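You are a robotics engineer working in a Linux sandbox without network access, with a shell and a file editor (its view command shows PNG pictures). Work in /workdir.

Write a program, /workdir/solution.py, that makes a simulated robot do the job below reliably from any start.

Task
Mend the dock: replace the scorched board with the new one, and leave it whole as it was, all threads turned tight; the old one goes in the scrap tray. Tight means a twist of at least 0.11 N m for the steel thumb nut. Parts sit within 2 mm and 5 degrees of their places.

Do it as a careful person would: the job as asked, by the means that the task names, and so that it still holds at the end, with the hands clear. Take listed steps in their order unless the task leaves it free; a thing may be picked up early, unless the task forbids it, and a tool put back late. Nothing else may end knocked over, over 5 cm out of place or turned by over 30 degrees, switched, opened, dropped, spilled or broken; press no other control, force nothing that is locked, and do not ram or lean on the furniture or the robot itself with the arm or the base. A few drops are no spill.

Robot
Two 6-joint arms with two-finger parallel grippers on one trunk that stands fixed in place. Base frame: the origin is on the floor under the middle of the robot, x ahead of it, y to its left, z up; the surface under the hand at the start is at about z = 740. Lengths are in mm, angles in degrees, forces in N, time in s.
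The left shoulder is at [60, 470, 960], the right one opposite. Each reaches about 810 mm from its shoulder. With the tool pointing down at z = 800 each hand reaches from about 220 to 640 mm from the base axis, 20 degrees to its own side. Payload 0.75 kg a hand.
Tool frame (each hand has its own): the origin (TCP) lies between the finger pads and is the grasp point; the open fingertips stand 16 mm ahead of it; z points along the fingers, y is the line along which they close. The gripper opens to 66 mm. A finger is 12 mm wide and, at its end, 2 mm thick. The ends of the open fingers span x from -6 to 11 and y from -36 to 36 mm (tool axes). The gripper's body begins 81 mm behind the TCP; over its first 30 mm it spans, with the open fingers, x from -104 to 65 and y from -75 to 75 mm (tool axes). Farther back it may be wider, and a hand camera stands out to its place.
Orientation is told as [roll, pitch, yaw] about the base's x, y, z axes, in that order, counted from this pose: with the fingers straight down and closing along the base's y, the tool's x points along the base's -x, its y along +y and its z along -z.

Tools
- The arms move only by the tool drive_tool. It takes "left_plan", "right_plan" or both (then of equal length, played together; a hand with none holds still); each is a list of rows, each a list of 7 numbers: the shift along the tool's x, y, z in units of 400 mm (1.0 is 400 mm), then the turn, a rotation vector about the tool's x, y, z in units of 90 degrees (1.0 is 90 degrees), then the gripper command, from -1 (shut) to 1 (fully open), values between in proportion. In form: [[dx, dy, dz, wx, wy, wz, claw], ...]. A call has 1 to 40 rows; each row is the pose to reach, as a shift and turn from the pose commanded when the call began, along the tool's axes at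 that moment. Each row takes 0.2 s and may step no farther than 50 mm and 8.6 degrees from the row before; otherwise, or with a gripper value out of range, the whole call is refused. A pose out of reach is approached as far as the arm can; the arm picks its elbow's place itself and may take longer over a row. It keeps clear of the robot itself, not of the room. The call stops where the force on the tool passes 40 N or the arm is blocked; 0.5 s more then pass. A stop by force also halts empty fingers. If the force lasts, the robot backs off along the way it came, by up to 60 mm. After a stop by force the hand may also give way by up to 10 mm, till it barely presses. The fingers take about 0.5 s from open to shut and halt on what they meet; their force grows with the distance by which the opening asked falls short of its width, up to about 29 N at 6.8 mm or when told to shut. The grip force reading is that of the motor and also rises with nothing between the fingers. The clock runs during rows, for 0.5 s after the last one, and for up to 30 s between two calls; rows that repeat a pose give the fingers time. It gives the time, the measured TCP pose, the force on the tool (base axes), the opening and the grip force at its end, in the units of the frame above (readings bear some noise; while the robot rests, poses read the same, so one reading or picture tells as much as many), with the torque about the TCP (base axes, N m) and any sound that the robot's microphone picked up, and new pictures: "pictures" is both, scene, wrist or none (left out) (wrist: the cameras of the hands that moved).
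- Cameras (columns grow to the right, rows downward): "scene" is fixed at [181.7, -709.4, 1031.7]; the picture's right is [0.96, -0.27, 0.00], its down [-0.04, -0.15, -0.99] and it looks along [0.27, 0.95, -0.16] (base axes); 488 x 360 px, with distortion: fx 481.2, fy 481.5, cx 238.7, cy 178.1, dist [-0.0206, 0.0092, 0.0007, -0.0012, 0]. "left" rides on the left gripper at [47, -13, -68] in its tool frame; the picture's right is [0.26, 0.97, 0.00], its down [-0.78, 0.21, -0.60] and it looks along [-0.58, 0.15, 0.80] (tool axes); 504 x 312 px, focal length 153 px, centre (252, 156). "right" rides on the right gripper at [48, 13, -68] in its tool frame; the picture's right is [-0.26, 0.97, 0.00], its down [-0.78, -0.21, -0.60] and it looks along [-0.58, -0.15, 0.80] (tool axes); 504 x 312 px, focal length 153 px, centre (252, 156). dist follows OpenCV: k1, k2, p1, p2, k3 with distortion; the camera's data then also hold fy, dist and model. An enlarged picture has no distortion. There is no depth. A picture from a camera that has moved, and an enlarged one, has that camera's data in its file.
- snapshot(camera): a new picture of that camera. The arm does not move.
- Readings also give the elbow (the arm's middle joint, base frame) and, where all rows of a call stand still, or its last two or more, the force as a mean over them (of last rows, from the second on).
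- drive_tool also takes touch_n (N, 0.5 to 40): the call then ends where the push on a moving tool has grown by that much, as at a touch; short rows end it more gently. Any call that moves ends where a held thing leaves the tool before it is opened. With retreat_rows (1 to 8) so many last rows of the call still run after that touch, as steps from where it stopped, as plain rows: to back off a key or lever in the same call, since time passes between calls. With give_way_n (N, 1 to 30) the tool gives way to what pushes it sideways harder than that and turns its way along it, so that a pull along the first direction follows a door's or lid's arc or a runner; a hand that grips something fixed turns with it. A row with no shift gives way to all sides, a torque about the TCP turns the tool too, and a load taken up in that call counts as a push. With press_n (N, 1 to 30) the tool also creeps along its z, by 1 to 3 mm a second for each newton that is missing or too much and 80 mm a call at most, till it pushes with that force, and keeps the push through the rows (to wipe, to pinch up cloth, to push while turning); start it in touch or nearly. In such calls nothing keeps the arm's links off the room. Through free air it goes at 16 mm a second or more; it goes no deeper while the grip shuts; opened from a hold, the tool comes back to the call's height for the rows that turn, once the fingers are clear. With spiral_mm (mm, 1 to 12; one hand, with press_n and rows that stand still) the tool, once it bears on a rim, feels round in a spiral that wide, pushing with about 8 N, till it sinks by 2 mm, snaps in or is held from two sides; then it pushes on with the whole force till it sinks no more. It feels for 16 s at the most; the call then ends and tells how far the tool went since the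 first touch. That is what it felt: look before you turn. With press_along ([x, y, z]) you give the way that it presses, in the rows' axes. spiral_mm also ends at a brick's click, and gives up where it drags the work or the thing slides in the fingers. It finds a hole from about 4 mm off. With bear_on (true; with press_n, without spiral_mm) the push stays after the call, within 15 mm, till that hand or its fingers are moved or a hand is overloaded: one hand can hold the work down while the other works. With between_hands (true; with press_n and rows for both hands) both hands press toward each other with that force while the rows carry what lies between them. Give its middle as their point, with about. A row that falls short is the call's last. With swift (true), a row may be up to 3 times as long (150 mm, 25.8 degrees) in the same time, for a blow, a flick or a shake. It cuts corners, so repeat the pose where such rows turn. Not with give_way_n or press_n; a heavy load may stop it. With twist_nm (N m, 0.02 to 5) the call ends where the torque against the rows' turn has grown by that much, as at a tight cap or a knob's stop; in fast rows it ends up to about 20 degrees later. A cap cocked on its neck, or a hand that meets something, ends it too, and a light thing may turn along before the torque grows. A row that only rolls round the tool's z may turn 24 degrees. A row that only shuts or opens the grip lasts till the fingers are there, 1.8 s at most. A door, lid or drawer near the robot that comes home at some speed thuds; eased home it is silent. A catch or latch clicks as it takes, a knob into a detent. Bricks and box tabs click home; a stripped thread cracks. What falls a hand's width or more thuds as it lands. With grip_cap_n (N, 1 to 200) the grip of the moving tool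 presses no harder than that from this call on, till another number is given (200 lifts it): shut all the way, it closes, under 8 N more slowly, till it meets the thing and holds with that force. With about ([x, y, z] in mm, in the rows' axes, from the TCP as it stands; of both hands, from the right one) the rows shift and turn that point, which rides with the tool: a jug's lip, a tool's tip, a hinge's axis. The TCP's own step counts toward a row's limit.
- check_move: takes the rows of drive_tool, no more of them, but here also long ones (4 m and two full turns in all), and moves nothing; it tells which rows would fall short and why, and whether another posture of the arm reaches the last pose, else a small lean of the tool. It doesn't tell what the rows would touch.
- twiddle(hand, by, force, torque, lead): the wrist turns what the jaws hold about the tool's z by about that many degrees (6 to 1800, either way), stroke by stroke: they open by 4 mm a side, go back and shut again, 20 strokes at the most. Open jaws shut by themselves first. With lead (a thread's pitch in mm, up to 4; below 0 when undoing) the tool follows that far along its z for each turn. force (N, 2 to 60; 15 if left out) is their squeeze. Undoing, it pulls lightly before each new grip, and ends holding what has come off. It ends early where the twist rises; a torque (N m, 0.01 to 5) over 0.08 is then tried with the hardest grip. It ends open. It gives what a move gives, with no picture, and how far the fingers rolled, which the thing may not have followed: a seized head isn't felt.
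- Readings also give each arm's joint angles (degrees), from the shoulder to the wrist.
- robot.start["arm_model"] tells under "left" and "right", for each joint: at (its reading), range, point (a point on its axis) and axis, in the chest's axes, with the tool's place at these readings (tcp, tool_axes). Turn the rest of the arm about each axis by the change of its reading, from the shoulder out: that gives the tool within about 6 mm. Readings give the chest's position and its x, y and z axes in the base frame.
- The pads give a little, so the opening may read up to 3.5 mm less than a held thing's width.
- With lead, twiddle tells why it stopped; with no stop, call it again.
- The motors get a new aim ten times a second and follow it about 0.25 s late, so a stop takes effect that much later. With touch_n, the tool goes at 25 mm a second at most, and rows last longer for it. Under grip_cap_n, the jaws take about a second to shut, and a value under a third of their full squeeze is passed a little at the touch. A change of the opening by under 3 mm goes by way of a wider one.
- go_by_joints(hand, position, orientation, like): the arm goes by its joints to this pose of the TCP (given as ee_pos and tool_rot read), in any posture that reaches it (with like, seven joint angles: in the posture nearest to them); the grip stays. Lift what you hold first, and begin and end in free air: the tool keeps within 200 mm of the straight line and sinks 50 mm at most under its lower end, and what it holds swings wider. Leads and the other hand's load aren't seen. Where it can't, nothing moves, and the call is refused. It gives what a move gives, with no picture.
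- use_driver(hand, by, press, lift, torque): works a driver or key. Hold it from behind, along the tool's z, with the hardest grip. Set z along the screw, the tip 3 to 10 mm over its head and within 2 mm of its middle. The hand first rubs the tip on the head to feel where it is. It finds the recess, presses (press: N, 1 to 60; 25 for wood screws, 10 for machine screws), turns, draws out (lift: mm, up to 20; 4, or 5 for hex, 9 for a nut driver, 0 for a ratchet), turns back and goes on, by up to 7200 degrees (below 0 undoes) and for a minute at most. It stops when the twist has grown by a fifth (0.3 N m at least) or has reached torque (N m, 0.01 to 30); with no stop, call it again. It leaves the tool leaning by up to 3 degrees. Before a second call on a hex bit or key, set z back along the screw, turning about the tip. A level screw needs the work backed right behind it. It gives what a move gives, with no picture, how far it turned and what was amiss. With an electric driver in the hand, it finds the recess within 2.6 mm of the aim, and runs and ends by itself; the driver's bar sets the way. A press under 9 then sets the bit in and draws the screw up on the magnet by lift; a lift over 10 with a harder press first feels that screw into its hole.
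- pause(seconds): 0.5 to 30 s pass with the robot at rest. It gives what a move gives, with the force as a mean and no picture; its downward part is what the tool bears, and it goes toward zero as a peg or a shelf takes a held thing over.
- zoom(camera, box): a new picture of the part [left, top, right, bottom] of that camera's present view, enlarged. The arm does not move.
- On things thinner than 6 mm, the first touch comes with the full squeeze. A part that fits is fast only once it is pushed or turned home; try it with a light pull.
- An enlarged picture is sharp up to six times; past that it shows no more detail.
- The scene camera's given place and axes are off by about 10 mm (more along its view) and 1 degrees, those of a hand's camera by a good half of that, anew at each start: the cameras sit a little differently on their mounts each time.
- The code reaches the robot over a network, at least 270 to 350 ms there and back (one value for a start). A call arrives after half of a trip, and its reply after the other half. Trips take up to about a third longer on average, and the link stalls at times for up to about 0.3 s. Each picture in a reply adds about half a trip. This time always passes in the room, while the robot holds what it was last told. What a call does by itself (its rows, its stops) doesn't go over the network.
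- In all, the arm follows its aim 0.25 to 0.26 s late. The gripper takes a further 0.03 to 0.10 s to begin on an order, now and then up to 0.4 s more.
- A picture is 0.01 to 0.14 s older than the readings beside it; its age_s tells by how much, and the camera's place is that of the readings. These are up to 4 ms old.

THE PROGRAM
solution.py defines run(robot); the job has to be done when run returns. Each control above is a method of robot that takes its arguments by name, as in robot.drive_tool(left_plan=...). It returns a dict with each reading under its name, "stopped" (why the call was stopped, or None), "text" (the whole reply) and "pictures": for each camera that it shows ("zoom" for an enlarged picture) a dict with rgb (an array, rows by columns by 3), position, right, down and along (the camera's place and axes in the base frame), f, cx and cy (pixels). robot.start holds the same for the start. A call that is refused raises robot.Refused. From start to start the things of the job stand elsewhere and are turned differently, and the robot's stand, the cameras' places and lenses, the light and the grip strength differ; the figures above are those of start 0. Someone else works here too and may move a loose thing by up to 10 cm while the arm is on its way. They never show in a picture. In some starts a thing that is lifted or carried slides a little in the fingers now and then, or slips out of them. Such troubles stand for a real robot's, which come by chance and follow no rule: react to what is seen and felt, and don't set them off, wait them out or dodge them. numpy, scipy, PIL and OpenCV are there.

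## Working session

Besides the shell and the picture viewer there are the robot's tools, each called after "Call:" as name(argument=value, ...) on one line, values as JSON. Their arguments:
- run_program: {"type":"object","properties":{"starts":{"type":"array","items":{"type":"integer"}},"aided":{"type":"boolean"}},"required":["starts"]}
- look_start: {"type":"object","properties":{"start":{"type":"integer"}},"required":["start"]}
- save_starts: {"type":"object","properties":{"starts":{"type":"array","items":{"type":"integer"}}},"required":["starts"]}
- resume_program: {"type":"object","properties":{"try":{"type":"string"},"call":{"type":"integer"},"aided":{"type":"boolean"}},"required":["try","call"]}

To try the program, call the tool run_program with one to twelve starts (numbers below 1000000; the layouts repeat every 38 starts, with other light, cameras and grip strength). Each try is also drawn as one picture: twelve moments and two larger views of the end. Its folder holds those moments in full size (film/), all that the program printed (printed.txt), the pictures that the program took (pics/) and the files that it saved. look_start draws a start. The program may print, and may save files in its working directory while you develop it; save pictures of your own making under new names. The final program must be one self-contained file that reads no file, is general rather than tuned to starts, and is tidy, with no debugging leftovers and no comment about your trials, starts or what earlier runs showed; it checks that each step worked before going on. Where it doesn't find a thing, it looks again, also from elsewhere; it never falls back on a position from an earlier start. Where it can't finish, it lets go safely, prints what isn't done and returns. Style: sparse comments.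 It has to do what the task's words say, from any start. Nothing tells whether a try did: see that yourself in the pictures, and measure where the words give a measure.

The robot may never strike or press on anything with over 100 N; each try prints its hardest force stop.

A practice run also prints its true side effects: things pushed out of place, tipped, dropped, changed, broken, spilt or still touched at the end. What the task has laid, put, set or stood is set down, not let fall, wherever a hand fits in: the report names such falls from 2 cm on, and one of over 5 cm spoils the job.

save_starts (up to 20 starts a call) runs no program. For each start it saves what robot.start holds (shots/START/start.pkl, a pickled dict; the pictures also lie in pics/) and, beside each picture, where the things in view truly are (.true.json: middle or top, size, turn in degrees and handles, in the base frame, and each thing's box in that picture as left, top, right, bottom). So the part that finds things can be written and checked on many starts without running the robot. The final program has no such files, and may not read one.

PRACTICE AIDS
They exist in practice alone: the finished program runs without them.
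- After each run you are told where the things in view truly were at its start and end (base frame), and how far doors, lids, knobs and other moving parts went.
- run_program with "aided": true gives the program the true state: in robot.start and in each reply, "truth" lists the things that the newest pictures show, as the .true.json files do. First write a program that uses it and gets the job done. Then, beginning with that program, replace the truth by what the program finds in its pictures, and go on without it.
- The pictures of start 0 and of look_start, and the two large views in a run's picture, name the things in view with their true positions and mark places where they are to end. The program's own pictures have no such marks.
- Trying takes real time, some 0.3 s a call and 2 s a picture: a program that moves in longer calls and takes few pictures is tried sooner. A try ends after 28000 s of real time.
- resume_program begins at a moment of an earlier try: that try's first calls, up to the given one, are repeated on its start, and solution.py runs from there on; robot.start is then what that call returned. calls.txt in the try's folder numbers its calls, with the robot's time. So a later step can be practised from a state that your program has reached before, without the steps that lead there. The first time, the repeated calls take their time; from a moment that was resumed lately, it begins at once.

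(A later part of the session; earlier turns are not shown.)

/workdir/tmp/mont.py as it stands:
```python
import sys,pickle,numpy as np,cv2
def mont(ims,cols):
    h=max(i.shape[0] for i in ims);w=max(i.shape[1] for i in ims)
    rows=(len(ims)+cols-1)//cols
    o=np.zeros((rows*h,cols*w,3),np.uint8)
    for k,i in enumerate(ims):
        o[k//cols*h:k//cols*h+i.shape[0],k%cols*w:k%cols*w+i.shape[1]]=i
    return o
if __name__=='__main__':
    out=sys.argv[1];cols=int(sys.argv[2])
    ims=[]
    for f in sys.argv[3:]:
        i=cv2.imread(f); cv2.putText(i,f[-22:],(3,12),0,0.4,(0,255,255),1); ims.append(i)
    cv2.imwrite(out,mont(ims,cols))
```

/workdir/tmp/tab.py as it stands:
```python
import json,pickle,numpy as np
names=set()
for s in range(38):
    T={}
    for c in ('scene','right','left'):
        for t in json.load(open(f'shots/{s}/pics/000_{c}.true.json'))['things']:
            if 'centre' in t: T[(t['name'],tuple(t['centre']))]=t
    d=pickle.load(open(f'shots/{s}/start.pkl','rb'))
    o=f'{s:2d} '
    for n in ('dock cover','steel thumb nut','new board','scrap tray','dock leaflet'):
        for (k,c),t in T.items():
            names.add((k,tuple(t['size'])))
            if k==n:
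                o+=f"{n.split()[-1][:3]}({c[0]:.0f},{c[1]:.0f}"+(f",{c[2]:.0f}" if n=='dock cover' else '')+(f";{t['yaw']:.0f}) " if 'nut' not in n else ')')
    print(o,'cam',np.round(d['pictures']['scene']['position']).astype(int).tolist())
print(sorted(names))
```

```bash
cd /workdir/dev; cat vis.py models.py
```

```text
from shape import *  #DEV
# ---------------------------------------------------------------- pictures and fitting shapes to them


def camera_pose(picture):
    axes = np.c_[picture["right"], picture["down"], picture["along"]]
    return pose(picture["position"], Rotation.from_matrix(axes).as_matrix())


def white_of(rgb):
    pixels = cv2.blur(rgb, (5, 5))[::4, ::4].reshape(-1, 3).astype(float)
    top, low = pixels.max(1), pixels.min(1)
    plain = (top - low < 0.3 * top) & (top < 250)
    if plain.sum() < 50:
        return np.full(3, 170.0)
    return np.median(pixels[plain & (top >= np.percentile(top[plain], 75))], axis=0)


class View:
    """A picture; cam is the camera's pose in the frame that the bodies are given in."""

    def __init__(self, picture, cam, tint=None):
        self.cam, self.f = cam, picture["f"]
        self.centre = np.array([picture["cx"], picture["cy"]]) - 0.5
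        self.size = np.array(picture["rgb"].shape[1::-1])
        white = white_of(picture["rgb"])
        tint = white / white.mean() if tint is None else tint
        self.rgb = (picture["rgb"] / tint).astype(np.float32)
        self.level = max(white.mean(), 60.0)
        smooth = cv2.GaussianBlur(self.rgb, (0, 0), 0.7)
        hue, saturation, value = cv2.split(cv2.cvtColor(smooth, cv2.COLOR_RGB2HSV))
        vivid = ramp(saturation * value / (value + 12), 0.09, 0.3)
        self.colour = [(vivid * ramp(np.abs(wrap(hue - h)), 1.4 * w, 0.7 * w)).astype(np.float32)
                       for h, w in HUES.values()]
        self.light = np.log(smooth.mean(2) + 8)

    def project(self, points):
        c = (np.asarray(points, float) - self.cam[:3, 3]) @ self.cam[:3, :3]
        return self.centre + self.f * c[..., :2] / np.maximum(c[..., 2:], 1.0)

    def rays(self, pixels):
        d = (np.asarray(pixels, float) - self.centre) / self.f
        return unit(np.concatenate([d, np.ones_like(d[..., :1])], axis=-1)) @ self.cam[:3, :3].T

    def inside(self, pixels, margin=0):
        return ((pixels >= margin) & (pixels <= self.size - 1 - margin)).all(-1)

    def cast(self, bodies, pixels):
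        """Distance, colour, body and solid that the models show at these pixels."""
        rays = self.rays(pixels)
        depth, colour = np.full(len(rays), np.inf), np.full(len(rays), TABLE)
        body, solid = np.full(len(rays), -1), np.full(len(rays), -1)
        for b, (shape, T) in enumerate(bodies):
            d, k = shape.cast(apply(inv(T), self.cam[:3, 3]), rays @ T[:3, :3])
            near = d < depth
            depth[near], colour[near], body[near], solid[near] = d[near], shape.colours[k[near]], b, k[near]
        return depth, colour, body, solid


def sample(image, pixels):
    pixels = pixels.astype(np.float32)
    return cv2.remap(image, pixels[..., 0], pixels[..., 1], cv2.INTER_LINEAR, borderMode=cv2.BORDER_REPLICATE)


class Edges:
    """The visible edge points of a body in a view, with the colours to expect on their two sides."""

    def __init__(self, view, shape, T, others, spacing=4.0):
        self.view = view
        eye = apply(inv(T), view.cam[:3, 3])
        edge, t = shape.contour(eye, spacing / view.f)
        pixel = view.project(apply(T, shape.at(edge, t)))
        keep = view.inside(pixel, 4)
        edge, t, pixel = edge[keep], t[keep], pixel[keep]
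        points = shape.at(edge, t)
        along = unit(view.project(apply(T, shape.at(edge, t + 0.01))) - pixel)
        normal = np.c_[-along[:, 1], along[:, 0]]
        n = len(edge)
        offsets = np.array([-2.5, -0.7, 0.7, 2.5])[:, None, None] * normal
        found = view.cast([(shape, T)] + others, (pixel + offsets).reshape(-1, 2))
        depth, colour, body, solid = (a.reshape(4, n) for a in found)
        own = (body == 0) & (solid == shape.owner[edge])
        covered = ~own & (depth < norm(points - eye) - 1.5 - 3 * norm(points - eye) / view.f)
        same = (colour[1] == colour[2]) & ~(own[1] & own[2]) & (colour[1] != STEEL)
        keep = (own[1] | own[2]) & ~covered[1:3].any(0) & ~(covered & (body > 0)).any(0)
        keep &= ~same & (colour != HIDDEN).all(0)
        self.edge, self.t, self.points = edge[keep], t[keep], points[keep]
        self.pixel, self.normal = pixel[keep], normal[keep]
        self.sides = np.where(colour[1] == colour[2], colour[::3], colour[1:3])[:, keep]
        top = view.project(apply(T, shape.tops[shape.owner[self.edge]]))
        self.inward = np.sign(((top - self.pixel) * self.normal).sum(1))

    def strength(self, reach):
        """How well each place across each edge point suits it, and the picture's gradient there."""
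        view = self.view
        steps = np.arange(-reach - 2, reach + 3)
        line = self.pixel[:, None] + self.normal[:, None] * steps[None, :, None]
        along = (self.normal[:, ::-1] * (1.3, -1.3))[:, None]

        def read(image, rows=slice(None)):
            return sum(sample(image, line[rows] + k * along[rows]) for k in (-1, 0, 1)) / 3

        rgb = read(view.rgb)
        gradient = norm(gaussian_filter1d(rgb, 0.8, axis=1, order=1))[:, 2:-2]
        contrast = gradient / (rgb.mean(2)[:, 2:-2] + 30)
        a, b = self.sides
        match = np.zeros_like(gradient)
        for c, image in enumerate(view.colour):
            rows = np.flatnonzero((a == c) != (b == c))
            if len(rows):
                m = read(image, rows)
                step = (m[:, :-4] - m[:, 4:]) * np.where(a[rows] == c, 1, -1)[:, None]
                match[rows] = np.maximum(match[rows], ramp(step, 0.05, 0.6))
        light = read(view.light)
        step = light[:, 4:] - light[:, :-4]
        plain = (a >= BLACK) & (b >= BLACK)
        either = plain & ((a == STEEL) | (b == STEEL))
        match[plain] = ramp(step * np.sign(b - a)[:, None], 0.03, 0.35)[plain]
        match[a == b] = ramp(step * self.inward[:, None], 0.02, 0.25)[a == b]
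        match[either] = ramp(np.abs(step), 0.02, 0.25)[either]
        return match * contrast / (contrast + 0.04), gradient

    def search(self, reach):
        """The offset of the best place across each edge point, and its quality."""
        score, g = self.strength(reach + 1)
        left, mid, right = g[:, :-2], g[:, 1:-1], g[:, 2:]
        steps = np.arange(-reach, reach + 1)
        score = score[:, 1:-1] * (mid >= left) * (mid > right)
        k = (score * (1 - 0.4 * (steps / reach) ** 2)).argmax(1)
        rows = np.arange(len(k))
        left, mid, right = left[rows, k], mid[rows, k], right[rows, k]
        fine = np.clip(0.5 * (right - left) / np.maximum(2 * mid - left - right, 1e-6), -0.5, 0.5)
        return steps[k] + fine, score[rows, k]

    def best_shift(self, reach):
        """The shift of the whole outline, in pixels, that suits the picture best."""
        stride = max(1, reach // 24)
        score = self.strength(int(1.5 * reach) + 1)[0]
        score = cv2.dilate(score, np.ones((1, 2 * stride + 1)))
        score = gaussian_filter1d(score, 1.0 + stride, axis=1)
        grid = np.arange(-(reach // stride), reach // stride + 1) * stride
        shifts = np.stack(np.meshgrid(grid, grid), -1).reshape(-1, 2)
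        across = np.rint(self.normal @ shifts.T).astype(int) + score.shape[1] // 2
        total = np.take_along_axis(score, across, axis=1).mean(0)
        return shifts[(total * (1 - 0.1 * (norm(shifts) / reach) ** 2)).argmax()]


class Fit:
    def __init__(self, T, score=0.0, count=0, info=None, matches=()):
        self.T, self.score, self.count, self.info, self.matches = T, score, count, info, matches


def fit(views, shape, T, others=(), spread=(6, 6, 6, 6, 6, 6), search=0, reaches=(12, 8, 5, 3, 2), pivot=None,
        prior=None):
    """Move a body till its edges lie on those of the views; spread is the doubt in mm and degrees, in its axes."""
    others, first = list(others), T if prior is None else prior
    shapes = shape if isinstance(shape, list) else [shape] * len(views)
    pivot = shapes[0].middle if pivot is None else np.asarray(pivot, float)
    pull = 1.0 / np.asarray(spread, float) ** 2

    def moved(T, d):
        return T @ pose(d[:3]) @ turned(np.eye(4), d[3:], pivot)

    if search:
        view = views[0]
        edges = Edges(view, shapes[0], T, others, 5.0)
        if len(edges.pixel) < 12:
            return Fit(T)
        seen = apply(T, edges.points.mean(0))
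        ray = view.rays(view.project(seen) + edges.best_shift(int(search)))
        T = shifted(T, view.cam[:3, 3] + ray * norm(seen - view.cam[:3, 3]) - seen)
    for reach in reaches:
        matches = []
        for view, shape in zip(views, shapes):
            edges = Edges(view, shape, T, others, 5.0 if reach > 3 else 3.0)
            if len(edges.pixel):
                offset, quality = edges.search(reach)
                matches.append((edges, edges.pixel + edges.normal * offset[:, None], quality))
        if sum(len(m[2]) for m in matches) < 12:
            return Fit(T)
        quality = np.concatenate([m[2] for m in matches])

        def residual(T):
            return np.concatenate([((e.view.project(apply(T, e.points)) - target) * e.normal).sum(1)
                                   for e, target, _ in matches])

        r = residual(T)
        J = np.stack([(residual(moved(T, d * 0.01)) - r) / 0.01 for d in np.eye(6)], axis=1)
        for width in (1.3, 0.9, 0.7, 0.6):
            weight = quality * np.clip(1 - (r / (width * reach)) ** 2, 0, 1) ** 2 / max(1.0, reach / 2) ** 2
            away = inv(first) @ T
            away = np.r_[apply(away, pivot) - pivot, rotvec(away)]
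            info = J.T @ (J * weight[:, None])
            T = moved(T, -np.linalg.solve(info + np.diag(pull), J.T @ (weight * r) + pull * away))
            r = residual(T)
    good = (np.abs(r) < 1.2) & (quality > 0.15)
    return Fit(T, good.mean(), int(good.sum()), info, matches)


def locate(view, shape, T, others=(), doubt=3.0, spread=(6, 6, 6, 0.2, 0.2, 0.2), good=0.88):
    """Fit a body that may lie up to doubt mm from T, in several ways, and keep the best."""
    scale = view.f / max(norm(apply(T, shape.middle) - view.cam[:3, 3]), 30)
    reach = int(np.clip(1.3 * doubt * scale, 6, 90))
    best = fit([view], shape, T, others, spread, reach, (7, 5, 3, 2))
    if best.score < good:
        wide = fit([view], shape, T, others, spread, reach, (24, 18, 12, 8, 5, 3, 2))
        best = max(best, wide, key=lambda f: f.score)
    if best.score < good:
        again = fit([view], shape, best.T, others, spread, min(reach, 20), (5, 3, 2), prior=T)
        best = max(best, again, key=lambda f: f.score)
    return best
from vis import *  #DEV
# ---------------------------------------------------------------- the parts, measured in their own frames

TIP = 16.0
PAD_X = 3.8
STUDS = (50.0, -55.0)
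COVER_TOP = 27.0
NUT_HEIGHT = 11.0


def fingers(gap):
    def section(z, side, extra=0.0):
        h = TIP - z
        r = ring(PAD_X - 4.97 - 0.3606 * h, PAD_X + 4.97 + 0.1185 * h,
                 gap / 2 - 0.1 + 0.1 * h, gap / 2 + 1.61 + 0.4503 * h + extra, z)
        r[2:, 0] += (0.074 * h, -0.074 * h)
        return r * (1, side, 1)

    solids = []
    for side in (-1, 1):
        knuckle = ring(-26, 27, gap / 2 + 4, gap / 2 + 42, -40) * (1, side, 1)
        solids += [(BLACK, section(-22, side), section(TIP, side), "outline"),
                   (HIDDEN, section(-40, side, 2), section(-22, side), "none"),
                   (HIDDEN, knuckle - 18 * Z, knuckle, "none")]
    return Shape(solids)


def nut_solids(x=0.0, z=0.0, edges="rim"):
    top = z + NUT_HEIGHT
    return [cylinder(STEEL, x, 0, 7.5, z, top, edges=edges), cylinder(STEEL, x, 0, 2.7, top, top + 0.02, edges="rim")]


def cover_solids():
    solids = [(TEAL, ring(-64.9, 64.9, -27.95, 27.95, 0.8), ring(-64.9, 64.9, -27.8, 27.8, COVER_TOP), "rim")]
    for k in (-1, 1):
        solids += [box(BLACK, -2.5, 4.05 + k * 10.5, 70, 3, 27, 32.9), box(BLACK, -2.5 + k * 33.5, 4.05, 3, 24, 27, 32.9)]
    return solids + [box(YELLOW, 6 * k - 11.5, 4.05, 2.6, 7.5, 27, 28.3) for k in range(4)]


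def board_solids():
    solids = [box(GREEN, 0, 0, 82, 42, 0, 1.6, 0.8), box(YELLOW, 0, 0, 12.6, 19.7, 1.6, 15.2),
              box(BLACK, 0, 0, 21.9, 13.8, 1.6, 14.8), box(BLACK, 25, -3, 9.9, 9.9, 1.6, 3.9)]
    for x in (-35, 35):
        solids += [cylinder(YELLOW, x, 15, 3.67, 1.6, 1.62, edges="rim"), cylinder(STEEL, x, 15, 2.35, 1.6, 1.64, edges="rim")]
    for y in (0, -12):
        solids += [cylinder(BLUE, -24, y, 4.5, 1.6, 12.3, edges="none"), cylinder(STEEL, -24, y, 3.85, 12.3, 12.4, edges="rim")]
    return solids


NUT = Shape(nut_solids())
COVER = Shape(cover_solids())
CLOSED_DOCK = Shape(cover_solids() + nut_solids(STUDS[0], COVER_TOP) + nut_solids(STUDS[1], COVER_TOP))
BOARD = Shape(board_solids())
```

```bash
cd /workdir/dev; cat arm.py e5.py build.py dbg.py
```

```text
from models import *  #DEV
# ---------------------------------------------------------------- one arm and its camera

LOG = []  #DEV
WRIST = 200.0


class Failure(Exception):
    """A step did not work."""


class Chain:
    """The six joints of an arm, in the frame of its readings."""

    def __init__(self, start, name):
        model, used = start["arm_model"][name], [0, 1, 3, 4, 5, 6]
        self.home, self.limits = np.array(model["at"])[used], np.array(model["range"])[used]
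        self.points = np.array(model["point"])[used] + start["chest position"]
        self.axes = unit(np.array(model["axis"])[used])
        self.tool = pose(np.add(model["tcp"], start["chest position"]),
                         Rotation.from_matrix(np.transpose(model["tool_axes"])).as_matrix())

    def links(self, q):
        T = [np.eye(4)]
        for R, point in zip(rot(self.axes * (q - self.home)[:, None]), self.points):
            T.append(T[-1] @ pose(point - R @ point, R))
        return T

    def forward(self, q):
        return self.links(q)[-1] @ self.tool

    def solve(self, T, q):
        for _ in range(60):
            links = self.links(q)
            here = links[-1] @ self.tool
            miss = np.r_[T[:3, 3] - here[:3, 3], rotvec(T @ inv(here))]
            if np.abs(miss).max() < 1e-3:
                return np.r_[q[:5], wrap(q[5])]
            axes = np.array([L[:3, :3] @ a for L, a in zip(links, self.axes)])
            levers = here[:3, 3] - np.array([apply(L, p) for L, p in zip(links, self.points)])
            step = np.linalg.lstsq(np.vstack([np.radians(np.cross(axes, levers)).T, axes.T]), miss, rcond=None)[0]
            q = q + step / max(1.0, np.abs(step).max() / 20)
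        raise Failure("a pose is out of reach")


class Arm:
    """Poses are true ones: the readings, corrected by what the hand's camera has seen of the dock."""

    def __init__(self, robot, name):
        self.robot, self.name, self.reply = robot, name, robot.start
        self.side = 1 if name == "left" else -1
        self.chain = Chain(robot.start, name)
        self.shoulder = self.chain.points[1]
        self.offset, self.skew = np.zeros(3), np.eye(3)
        self.goal, self.opening, self.lag = self.reading, 66.0, np.zeros(3)
        self.command, self.wanted, self.way = self.joints, self.joints, np.zeros(6)
        picture = robot.start["pictures"][name]
        self.mount = inv(self.reading) @ camera_pose(picture)
        self.lens = View(picture, self.mount)
        self.tint = None

    def get(self, key):
        return np.array(self.reply[f"{self.name}_{key}"], float)

    @property
    def reading(self):
        return pose(self.get("ee_pos"), Rotation.from_euler("xyz", self.get("tool_rot"), degrees=True).as_matrix() @ DOWN)

    @property
    def joints(self):
        return self.chain.solve(self.reading, np.delete(self.get("joint angles"), 2))

    @property
    def T(self):
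        T = self.reading
        return pose(T[:3, 3] + self.offset, self.skew @ T[:3, :3])

    @property
    def gap(self):
        return float(self.get("finger_gap"))

    def correct(self, T):
        """Take T as the hand's true pose now."""
        self.offset, self.skew = T[:3, 3] - self.reading[:3, 3], T[:3, :3] @ self.reading[:3, :3].T

    def as_read(self, T):
        return pose(T[:3, 3] - self.offset, self.skew.T @ T[:3, :3])

    def call(self, control, **arguments):
        self.reply = getattr(self.robot, control)(**arguments)
        LOG.append((control, self.name, {k: v for k, v in arguments.items() if "plan" not in k}, {k: v for k, v in self.reply.items() if k != "pictures"}, self.T, self.goal))  #DEV
        extra = [l for l in self.reply["text"].split("\n") if not l.startswith(("left_", "right_", "chest", "time"))]  #DEV
        print(f"  [{len(LOG)}] {self.reply['time']} {self.name[0]} {control[:2]} tip", apply(self.T, TIP * Z).round(1), "err", (apply(self.T, TIP * Z) - apply(self.goal, TIP * Z)).round(1), rotvec(self.T @ inv(self.goal)).round(1), "F", self.get("contact_force"), "Tz", self.get("wrist_torque")[2], "q7", self.get("joint angles")[6], "gap", self.gap, self.get("grip_force"), *[e for e in extra if "joints allow" not in e])  #DEV
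        return self.reply

    def jump(self, T):
        """Go through free air by an absolute move, after which the commanded pose is known."""
        self.goal, T = T, self.as_read(T)
        q = self.chain.solve(T, self.joints)
        angles = Rotation.from_matrix(T[:3, :3] @ DOWN).as_euler("xyz", degrees=True)
        self.call("go_by_joints", hand=self.name, position=T[:3, 3].tolist(), orientation=angles.tolist(),
                  like=np.insert(q, 2, 0).tolist())
        self.command, self.wanted, self.way, self.lag = q, q, np.zeros(6), np.zeros(3)

    def lead(self, q):
        """How far the joints' commands must run ahead to make up for weight and friction."""
        load = norm((apply(self.chain.forward(q), -WRIST * Z) - self.shoulder)[:2]) / 500
        return np.array([0, -1.22 * load, 0, 0, -0.3, 0]) + self.way * (0.17, 0.82 * load, 0, 0, 0, 0.3)

    def play(self, legs, **options):
        """Go through legs (joints, opening or None, rows at least); tells whether all rows ran."""
        path = []
        for end, opening, least in legs:
            self.opening = self.opening if opening is None else opening
            change = end - self.wanted
            n = int(np.ceil(max(least, np.abs(change[[0, 3, 4, 5]]).sum() / 23, np.abs(change[:5]).max() / 5)))
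            for k in range(1, n + 1):
                self.way = np.clip(self.way + change / n / (0.04, 0.08, 1, 1, 1, 0.2), -1, 1)
                q = self.wanted + change * k / n
                path.append((q + self.lead(q), self.opening))
            self.wanted = end
        for k in range(0, len(path), 40):
            part, origin = path[k:k + 40], inv(self.chain.forward(self.command))
            steps = [(origin @ self.chain.forward(q), opening) for q, opening in part]
            rows = [[float(v) for v in (*d[:3, 3] / 400, *rotvec(d) / 90, np.clip(opening / 33 - 1, -1, 1))]
                    for d, opening in steps]
            self.call("drive_tool", **{f"{self.name}_plan": rows}, swift=True, **options)
            self.command = part[-1][0]
            if self.reply["stopped"] or "out of reach" in self.reply["text"]:
                self.command, self.wanted, self.goal = self.joints, self.joints, self.T
                return False
        return True

    def follow(self, legs, **options):
        """Go through legs (pose, opening or None, mm a row)."""
        q, here, plan = self.wanted, self.goal, []
        for T, opening, step in legs:
            q = self.chain.solve(self.as_read(shifted(T, self.lag)), q)
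            plan.append((q, opening, max(1.0, norm(T[:3, 3] - here[:3, 3]) / step)))
            here = T
        self.goal = here
        return self.play(plan, **options)

    def move(self, T, opening=None, step=30.0, **options):
        return self.follow([(T, opening, step)], **options)

    def grip(self, opening, **options):
        return self.play([(self.wanted, opening, 2)], **options)

    def error(self, point=TIP * Z):
        return apply(self.goal, point) - apply(self.T, point)

    def trim(self, gain=0.6):
        self.lag = np.clip(self.lag + gain * self.error(), -8, 8)

    def shoot(self, points=None, margin=8.0):
        """A picture of these points (tool frame), enlarged as far as they allow; its frame is the tool's."""
        self.lens.cam = self.mount
        size = self.lens.size.astype(float)
        low, high = np.zeros(2), size
        if points is not None:
            pixels = self.lens.project(points)
            low, high = np.clip(pixels.min(0) - margin, 0, size), np.clip(pixels.max(0) + margin, 0, size)
        half = size / 2 * np.clip(((high - low) / size).max(), 1 / 6, 1)
        middle = np.clip((low + high) / 2, half, size - half)
        reply = self.robot.zoom(camera=self.name, box=[float(v) for v in (*(middle - half), *(middle + half))])
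        picture = reply["pictures"]["zoom"]
        LOG.append(("zoom", self.name, picture, dict(mount=self.mount, gap=self.gap, tint=self.tint, truth=reply.get("truth"), reading=self.reading), self.T, self.goal))  #DEV
        return View(picture, self.mount, self.tint)

    def hand(self):
        return [(fingers(self.gap), np.eye(4))]

    def calibrate(self):
        """Find how the camera sits on the hand, from the outline of the fingers at two openings."""
        views, shapes = [], []
        for opening in (34, 62):
            self.grip(opening)
            views.append(self.shoot([(4, -38, 30), (4, 38, 30), (-5, 0, -15)], 14))
            shapes.append(fingers(self.gap))
        best = Fit(np.eye(4))
        for start in np.vstack([np.zeros(3), 6 * np.eye(3), -6 * np.eye(3)]):
            found = fit(views, shapes, pose(start), spread=(6, 6, 6, 0.5, 0.5, 0.5), search=45,
                        reaches=(24, 18, 12, 8, 5, 3, 2, 2), pivot=self.mount[:3, 3])
            best = max(best, found, key=lambda f: f.score)
            if best.score > 0.85:
                break
        print("mount", best.score, best.T[:3, 3], rotvec(best.T))  #DEV
        if best.score > 0.7:
            self.mount = inv(best.T) @ self.mount
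        return best.score > 0.7

from arm import *  #DEV
import pickle,base64
np.set_printoptions(precision=2,suppress=True,linewidth=200)
def run(robot):
    try: job(robot)
    finally: pickle.dump(LOG,open('log.pkl','wb'))
KEYS='offset skew goal opening lag command wanted way mount tint'.split()
def job(robot):
    a,b=Arm(robot,'left'),Arm(robot,'right')
    def save(tag):
        pickle.dump(dict(n=len(LOG),tag=tag,arms=[{k:getattr(x,k) for k in KEYS} for x in (a,b)]),open(f'state_{len(LOG)}.pkl','wb')); print('STATE',len(LOG),tag)
    D=flat(380,145,752,-90)
    b.jump(pose((280,-400,980),DOWN))
    a.jump(pose((D[0,3]-30,D[1,3]-120,850),rot(-50*Z)@DOWN))
    a.calibrate()
    def look(shape=COVER,search=60,oth=[]):
        G=inv(a.T)@D
        v=a.shoot(apply(G,shape.points),search/4+3)
        F=fit([v],shape,G,a.hand()+[(s,inv(a.T)@t) for s,t in oth],spread=(20,20,20,6,6,6),search=search,reaches=(24,20,14,8,5,3,2))
        print('look',F.score,F.count,(a.T@F.T-D)[:3,3],rotvec(a.T@F.T@inv(D)))
        a.correct(D@inv(F.T))
    a.move(pose(D[:3,3]+(0,0,110),DOWN)); look(CLOSED_DOCK)
    for i,lean,caps,spot in ((1,0,[200,8,8,5,5,3,2,8,8],(300,260)),(0,9,[8,8,5,5,3,3,2,5,5],(340,270))):
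        N=D@pose((STUDS[i],0,COVER_TOP))
        def nut():
            g=inv(a.T)@N
            v=a.shoot(apply(g,NUT.points),10)
            F=fit([v],NUT,g,a.hand()+[(COVER,inv(a.T)@D)],spread=(2,2,5,.1,.1,.1),reaches=(20,14,8,5,3,2))
            ts=[t for t in LOG[-1][3]['truth'] or [] if 'nut' in t['name']]
            t=min(ts,key=lambda t:norm(t['centre']-N[:3,3]))
            print('nut %.2f'%F.score,(a.T@F.T)[:3,3], F.T[:3,3],t['centre'],t['yaw'],t['tilt'],t['foot_top_z'])
            N[2,3]=t['centre'][2]-5.5
        u=unit((N[:3,3]-a.shoulder)*(1,1,0)); az=np.degrees(np.arctan2(u[1],u[0]))
        R=rot(az*Z)@rot(-lean*Y)@DOWN
        G=pose(N[:3,3]+7*Z,R)@pose((0,0,-TIP))
        a.lag*=0
        a.move(shifted(G,40*Z),opening=22); look(search=20)
        a.move(shifted(G,20*Z),step=4); a.trim(1)
        a.move(shifted(G,9*Z),step=3); a.trim()
        nut()
        a.move(G,step=3); a.trim(.5)
        def stroke(q7,op,**kw):
            q=a.chain.solve(a.as_read(shifted(G,a.lag)),a.wanted); q0=q[5]; q[5]=a.wanted[5]; e=q.copy(); e[5]=q7
            a.goal=G@pose(R=rot((q0-q7)*Z))
            a.play([(a.wanted,op,1),(e,op,1)],**kw)
        if lean:
            a.follow([(G,0,3)]+[(turned(G,5*k*Z,N[:3,3]),0,3) for k in range(1,6)],grip_cap_n=200); nut()
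        stroke(-168,22); a.trim(.5)
        for cap in caps:
            stroke(168,0,grip_cap_n=cap); nut()
            stroke(-168,22); a.trim(.5)
        stroke(0,22); a.trim(.5)
        G=G@pose((-2.5,0,0)); a.move(G,step=1)
        a.grip(0,grip_cap_n=200); nut()
        a.move(shifted(G,8*Z),step=2); N[2,3]+=8; nut()
        a.move(shifted(G,25*Z),step=4); N[2,3]+=17; nut()
        a.shoot(apply(inv(a.T)@D,[(STUDS[i],0,27),(STUDS[i],0,60)]),10)
        P=shifted(G,np.r_[spot,740]-np.r_[N[:2,3],784])
        a.move(shifted(P,69*Z),step=15); a.move(shifted(P,12*Z),step=10); a.trim(); a.move(shifted(P,-1*Z),step=3)
        a.grip(26); N=flat(*spot,740); nut()
        a.move(shifted(P,25*Z),step=4); nut()
        a.move(shifted(P,85*Z),step=15); nut()
        save('nut')
    G=pose(D[:3,3]+(0,0,14),rot(-90*Z)@DOWN)@pose((-PAD_X,0,-TIP))
    for p,yaw in (((0,0,100),0),((0,40,70),-90),((0,-40,70),90),((20,55,70),0),((20,-50,70),0)):
        a.move(pose(D[:3,3]+p,rot(yaw*Z)@DOWN),opening=66); look(search=20)
        for s in STUDS: a.shoot(apply(inv(a.T)@D,[(s,0,27),(s,0,36)]),10)
    a.move(shifted(G,40*Z)); look(search=20)
    a.move(shifted(G,20*Z),step=4); a.trim(1); a.move(G,step=4); a.grip(0); look(search=10)
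    for h in (10,25,50):
        a.move(shifted(G,h*Z),step=3); a.shoot()
        print([(t['name'],t['centre'],t.get('tilt')) for t in LOG[-1][3]['truth'] if 'centre' in t])
    P=shifted(G,(-20,-160,-12))
    a.move(shifted(P,62*Z),step=15); a.move(shifted(P,12*Z),step=10); a.trim(); a.move(shifted(P,-1*Z),step=3); a.grip(66)
    a.move(shifted(P,80*Z),step=8)
    save('cover')
    corners=ring(-80,80,-45,45,0)
    for p,yaw in (((0,0,100),0),((0,-10,80),-90),((0,10,80),90),((20,0,70),0),((-10,0,70),-180),((0,0,70),-135)):
        a.move(pose(D[:3,3]+p,rot(yaw*Z)@DOWN)); a.shoot(apply(inv(a.T)@D,corners),3); a.shoot(apply(inv(a.T)@D,corners*.55),3)
        print([t for t in LOG[-1][3]['truth'] if 'scorch' in t['name']])
    save('seen')
import sys,re,base64
final='--final' in sys.argv
state=[a[8:] for a in sys.argv if a.startswith('--state=')]
mods=[a for a in sys.argv[1:] if not a.startswith('--')]
out=''
for m in ['geo','shape','vis','models','arm']+mods:
    t=''
    for l in open(f'/workdir/dev/{m}.py'):
        if '#DEV' in l and (final or re.match(r'from \w+ import \*',l)): continue
        t+=l
    out+=t.strip('\n')+'\n\n\n'
if state: out+='STATE=%r\n'%base64.b64encode(open(state[0],'rb').read())
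elif not final: out+='STATE=None\n'
compile(out,'solution.py','exec')
open('/workdir/solution.py','w').write(out.rstrip('\n')+'\n')
from vis import *
import sys,pickle,glob
sys.path.insert(0,'/workdir/tmp')
from mont import mont
np.set_printoptions(precision=2,suppress=True,linewidth=200)
def draw(view,fits=(),bodies=(),sc=1,text=''):
    im=cv2.resize(np.clip(view.rgb,0,255).astype(np.uint8)[:,:,::-1],None,fx=sc,fy=sc,interpolation=cv2.INTER_CUBIC)
    def dot(p,c):
        p=(p+0.5)*sc-0.5
        if sc>1: cv2.circle(im,(int(p[0]*16),int(p[1]*16)),12,c,-1,cv2.LINE_AA,4)
        elif 0<=p[0]<im.shape[1]-1 and 0<=p[1]<im.shape[0]-1: im[int(p[1]+.5),int(p[0]+.5)]=c
    for i,(s,T) in enumerate(bodies):
        for p in Edges(view,s,T,[b for j,b in enumerate(bodies) if j!=i],3).pixel: dot(p,(255,0,255))
    for f in fits:
        for e,tg,q in f.matches:
            if e.view is not view: continue
            px=view.project(apply(f.T,e.points));r=((px-tg)*e.normal).sum(1)
            for p,a,b in zip(px,r,q): dot(p,(0,255,0) if abs(a)<1.2 and b>.15 else (0,0,255))
    cv2.putText(im,text,(3,12),0,0.42,(0,0,0),3);cv2.putText(im,text,(3,12),0,0.42,(0,255,255),1)
    return im
def bundle(build,par,obs,free=None,reach=3,prior=1.0):
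    """obs: list of (list of (view,kwargs,others)), T; one GN step on par, poses marginalised"""
    keys=list(free or par); H=np.eye(len(keys))*prior; g=np.zeros(len(keys)); cache={}
    def shapes(kw):
        k=tuple(kw.items())
        if k not in cache: cache[k]=[build(**par,**kw)]+[build(**{**par,n:par[n]+1e-3},**kw) for n in keys]
        return cache[k]
    allr=[];sc=[]
    for o in obs:
        T=o['T']
        for it in range(2):
            Js=[];rs=[];ws=[]
            for v,kw,oth in o['views']:
                S=shapes(kw);e=Edges(v,S[0],T,oth,3)
                if not len(e.pixel): continue
                off,q=e.search(reach);tg=e.pixel+e.normal*off[:,None]
                res=lambda s,T:((v.project(apply(T,s.at(e.edge,e.t)))-tg)*e.normal).sum(1)
                r=res(S[0],T)
                Js.append(np.stack([(res(S[0],T@pose(d[:3]*.01,rot(d[3:]*.01)))-r)/.01 for d in np.eye(6)]+[(res(s,T)-r)/1e-3 for s in S[1:]],1))
                rs.append(r);ws.append(q*np.clip(1-(r/(reach*1.0))**2,0,1)**2)
            J=np.vstack(Js);r=np.concatenate(rs);w=np.concatenate(ws)
            A=J.T@(J*w[:,None]);b=J.T@(w*r)
            pr=np.array(o.get('prior',[1e-3]*6));aw=inv(o.get('T0',T))@T
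            A[:6,:6]+=np.diag(pr);b[:6]+=pr*np.r_[aw[:3,3],rotvec(aw)]
            Ai=np.linalg.inv(A[:6,:6]);d=-Ai@b[:6]
            if it==0: T=T@pose(d[:3],rot(d[3:]))
        o['tmp']=(T,Ai,A[:6,6:],b[:6])
        H+=A[6:,6:]-A[6:,:6]@Ai@A[:6,6:];g+=b[6:]-A[6:,:6]@Ai@b[:6]
        allr.append(np.sqrt((w*r*r).sum()/w.sum()));sc.append(((abs(r)<1.2)&(w>.1)).mean());o['score']=sc[-1]
    dp=-np.linalg.solve(H,g)
    for o in obs:
        T,Ai,B,b=o['tmp'];d=-Ai@(b+B@dp);o['T']=T@pose(d[:3],rot(d[3:]))
    par=dict(par)
    for k,x in zip(keys,dp): par[k]=round(float(par[k]+x),3)
    print('rms %.3f score %.3f'%(np.mean(allr),np.mean(sc)))
    return par
def load(run):
    return pickle.load(open(f'/workdir/runs/{run}/log.pkl','rb'))
def view_of(l):
    return View(l[2],l[3]['mount'],l[3]['tint'])
def sheet(ims,cols,path='/workdir/tmp/a.png'):
    h=max(i.shape[0] for i in ims);w=max(i.shape[1] for i in ims)
    out=np.zeros((h*(-(-len(ims)//cols)),w*cols,3),np.uint8)
    for k,i in enumerate(ims): out[k//cols*h:k//cols*h+i.shape[0],k%cols*w:k%cols*w+i.shape[1]]=i
    cv2.imwrite(path,out)
```

View /workdir/start0/pics/000_scene.png

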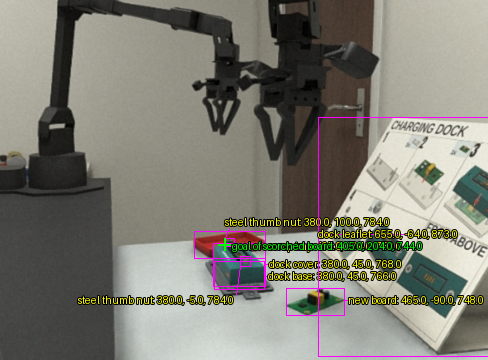

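```bash
cd /workdir; python3 tmp/tab.py; ls runs/013_start3 runs/013_start3/film; cat shots/3/pics/*left*.true.json | head -c 5000
```

```text
 0 cov(380,45,768;-90) nut(380,100)nut(380,-5)boa(465,-90;-156) tra(405,204;13) lea(655,-64;-95)  cam [182, -709, 1032]
 1 cov(480,95,768;-90) nut(480,150)nut(480,45)boa(372,216;71) tra(596,243;-88)  cam [185, -651, 1105]
 2 cov(430,45,768;-90) nut(430,100)nut(430,-5)boa(284,-54;-167) tra(546,79;-99)  cam [153, -771, 1089]
 3 cov(380,145,768;-90) nut(380,200)nut(380,95)boa(263,157;141) tra(495,259;-103) lea(689,88;-98)  cam [277, 788, 1360]
 4 cov(430,95,768;-90) nut(430,150)nut(430,45)boa(394,-52;132) tra(563,113;-104)  cam [271, -626, 1356]
 5 cov(480,95,768;-90) nut(480,150)nut(480,45)boa(377,-83;175) tra(364,91;27) lea(682,42;-105)  cam [283, 678, 1356]
 6 cov(430,45,768;-90) nut(430,100)nut(430,-5)boa(472,-142;161) tra(563,112;-87)  cam [366, 614, 1347]
 7 cov(380,145,768;-90) nut(380,200)nut(380,95)boa(270,201;179) tra(504,95;-94) lea(725,117;-104)  cam [10, 760, 1351]
 8 cov(480,-55,768;-90) nut(480,0)nut(480,-105)boa(326,-202;126) tra(348,66;-174)  cam [199, 677, 1080]
 9 cov(480,-55,768;-90) nut(480,0)nut(480,-105)boa(320,12;143) tra(609,37;-77)  cam [283, -147, 1729]
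10 cov(380,95,768;-90) nut(380,150)nut(380,45)boa(310,-87;-117) tra(513,102;-84)  cam [260, 826, 1060]
11 cov(430,-55,768;-90) nut(430,0)nut(430,-105)boa(278,-44;141) tra(528,39;-79)  cam [-166, 497, 1228]
12 cov(430,95,768;-90) nut(430,150)nut(430,45)boa(262,31;17) tra(548,214;-82) lea(776,56;-106)  cam [-136, -468, 1225]
13 cov(430,145,768;-90) nut(430,200)nut(430,95)boa(307,154;118) tra(541,277;-68)  cam [-41, 829, 1149]
14 cov(430,95,768;-90) nut(430,150)nut(430,45)boa(277,155;169) tra(537,181;-85)  cam [121, 341, 1701]
15 cov(430,-5,768;-90) nut(430,50)nut(430,-55)boa(540,-2;139) tra(531,131;-84)  cam [137, 591, 1314]
16 cov(380,95,768;-90) nut(380,150)nut(380,45)boa(287,233;-87) tra(501,213;-101) lea(697,39;-97)  cam [22, 715, 1321]
17 cov(430,-5,768;-90) nut(430,50)nut(430,-55)boa(330,-146;-2) tra(307,32;-103) lea(635,-71;-81)  cam [-237, 492, 1164]
18 cov(430,95,768;-90) nut(430,150)nut(430,45)boa(294,60;27) tra(580,149;-106)  cam [-190, -458, 1125]
19 cov(530,95,768;-90) nut(530,150)nut(530,45)boa(470,-49;99) tra(403,148;-130)  cam [249, 791, 1094]
20 cov(430,45,768;-90) nut(430,100)nut(430,-5)boa(280,61;120) tra(561,200;-90)  cam [210, 67, 1717]
21 cov(480,95,768;-90) nut(480,150)nut(480,45)boa(380,70;-63) tra(530,233;-11)  cam [5, 782, 1138]
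22 cov(430,-55,768;-90) nut(430,0)nut(430,-105)boa(344,-220;-118) tra(573,86;-81)  cam [162, 702, 1070]
23 cov(380,95,768;-90) nut(380,150)nut(380,45)boa(334,-82;-73) tra(505,134;-99) lea(705,15;-98)  cam [288, 730, 1338]
24 cov(380,145,768;-90) nut(380,200)nut(380,95)boa(309,288;-7) tra(485,299;-89) lea(694,32;-102)  cam [324, 1008, 1042]
25 cov(430,45,768;-90) nut(430,100)nut(430,-5)boa(279,-122;178) tra(549,170;-88) lea(736,-2;-98)  cam [382, 800, 1164]
26 cov(380,45,768;-90) nut(380,100)nut(380,-5)boa(287,184;105) tra(495,158;-84) lea(677,36;-85)  cam [198, -700, 1051]
27 cov(380,145,768;-90) nut(380,200)nut(380,95)boa(336,-56;-68) tra(397,295;153) lea(670,139;-88)  cam [258, -608, 1033]
28 cov(480,95,768;-90) nut(480,150)nut(480,45)boa(370,-113;-116) tra(588,205;-86)  cam [287, 823, 1064]
29 cov(430,95,768;-90) nut(430,150)nut(430,45)boa(466,-72;69) tra(536,231;-76) lea(727,74;-96)  cam [164, 724, 1214]
30 cov(430,95,768;-90) nut(430,150)nut(430,45)boa(298,9;144) tra(578,234;-76)  cam [169, 916, 1106]
31 cov(480,45,768;-90) nut(480,100)nut(480,-5)boa(359,-12;113) tra(589,198;-85)  cam [-196, -413, 1035]
32 cov(380,95,768;-90) nut(380,150)nut(380,45)boa(338,-74;99) tra(328,252;-158) lea(622,3;-82)  cam [310, -696, 1055]
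33 cov(380,145,768;-90) nut(380,200)nut(380,95)boa(282,-4;-21) tra(492,271;-73) lea(691,11;-82)  cam [-3, 806, 1227]
34 cov(480,45,768;-90) nut(480,100)nut(480,-5)boa(384,-70;88) tra(612,166;-94)  cam [169, -567, 1304]
35 cov(480,45,768;-90) nut(480,100)nut(480,-5)boa(332,-1;29) tra(358,168;-53)  cam [383, -688, 1242]
36 cov(330,95,768;-90) nut(330,150)nut(330,45)boa(316,-125;-168) tra(439,197;-76) lea(657,48;-79)  cam [338, -726, 1040]
37 cov(430,-55,768;-90) nut(430,0)nut(430,-105)boa(494,-192;-104) tra(461,90;23)  cam [419, -708, 1369]
[('dock base', (130.0, 56.0, 43.0)), ('dock cover', (130.0, 56.0, 33.0)), ('dock leaflet', (420.0, 193.0, 265.0)), ('middle frame', (150.0, 128.0, 23.0)), ('new board', (82.0, 42.0, 15.0)), ('scrap tray', (125.0, 85.0, 20.0)), ('steel thumb nut', (15.0, 15.0, 11.0))]
runs/013_start3:
calls.txt
film
film.png
log.pkl
pics
printed.txt
solution.py
state_114.pkl
state_151.pkl
state_169.pkl
state_60.pkl

runs/013_start3/film:
00_0s.png
01_18s.png
02_45s.png
03_74s.png
04_104s.png
05_126s.png
06_141s.png
07_172s.png
08_202s.png
09_244s.png
10_288s.png
11_327s.png
{"time_s": 0.0, "things": [{"name": "new board", "centre": [263.0, 157.0, 748.0], "size": [82.0, 42.0, 15.0], "yaw": 141.0, "tilt": 0, "foot_top_z": [740.0, 755.0], "box": [144, 0, 192, 48]}, {"name": "dock cover", "centre": [380.0, 145.0, 768.0], "size": [130.0, 56.0, 33.0], "yaw": -90.0, "tilt": 0, "foot_top_z": [752.0, 785.0], "box": [116, 62, 192, 111]}, {"name": "steel thumb nut", "centre": [380.0, 200.0, 784.0], "size": [15.0, 15.0, 11.0], "yaw": -90.0, "tilt": 0, "foot_top_z": [779.0, 790.0], "box": [176, 95, 186, 103]}, {"name": "steel thumb nut", "centre": [380.0, 95.0, 784.0], "size": [15.0, 15.0, 11.0], "yaw": -90.0, "tilt": 0, "foot_top_z": [779.0, 790.0], "box": [119, 78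, 130, 87]}, {"name": "scrap tray", "top": [495.0, 259.0, 744.0], "size": [119.0, 79.0], "yaw": -103.0}, {"name": "dock base", "centre": [380.0, 145.0, 766.0], "size": [130.0, 56.0, 43.0], "yaw": -90.0, "tilt": 0, "foot_top_z": [745.0, 788.0], "box": [123, 62, 193, 107]}, {"name": "scrap tray", "centre": [495.0, 259.0, 750.0], "size": [125.0, 85.0, 20.0], "yaw": -103.0, "tilt": 0, "foot_top_z": [740.0, 760.0], "box": [180, 120, 235, 165]}, {"name": "dock leaflet", "centre": [689.0, 88.0, 873.0], "size": [420.0, 193.0, 265.0], "yaw": -98.0, "tilt": 0, "foot_top_z": [740.0, 1005.0], "box": [0, 162, 218, 298]}]}
```

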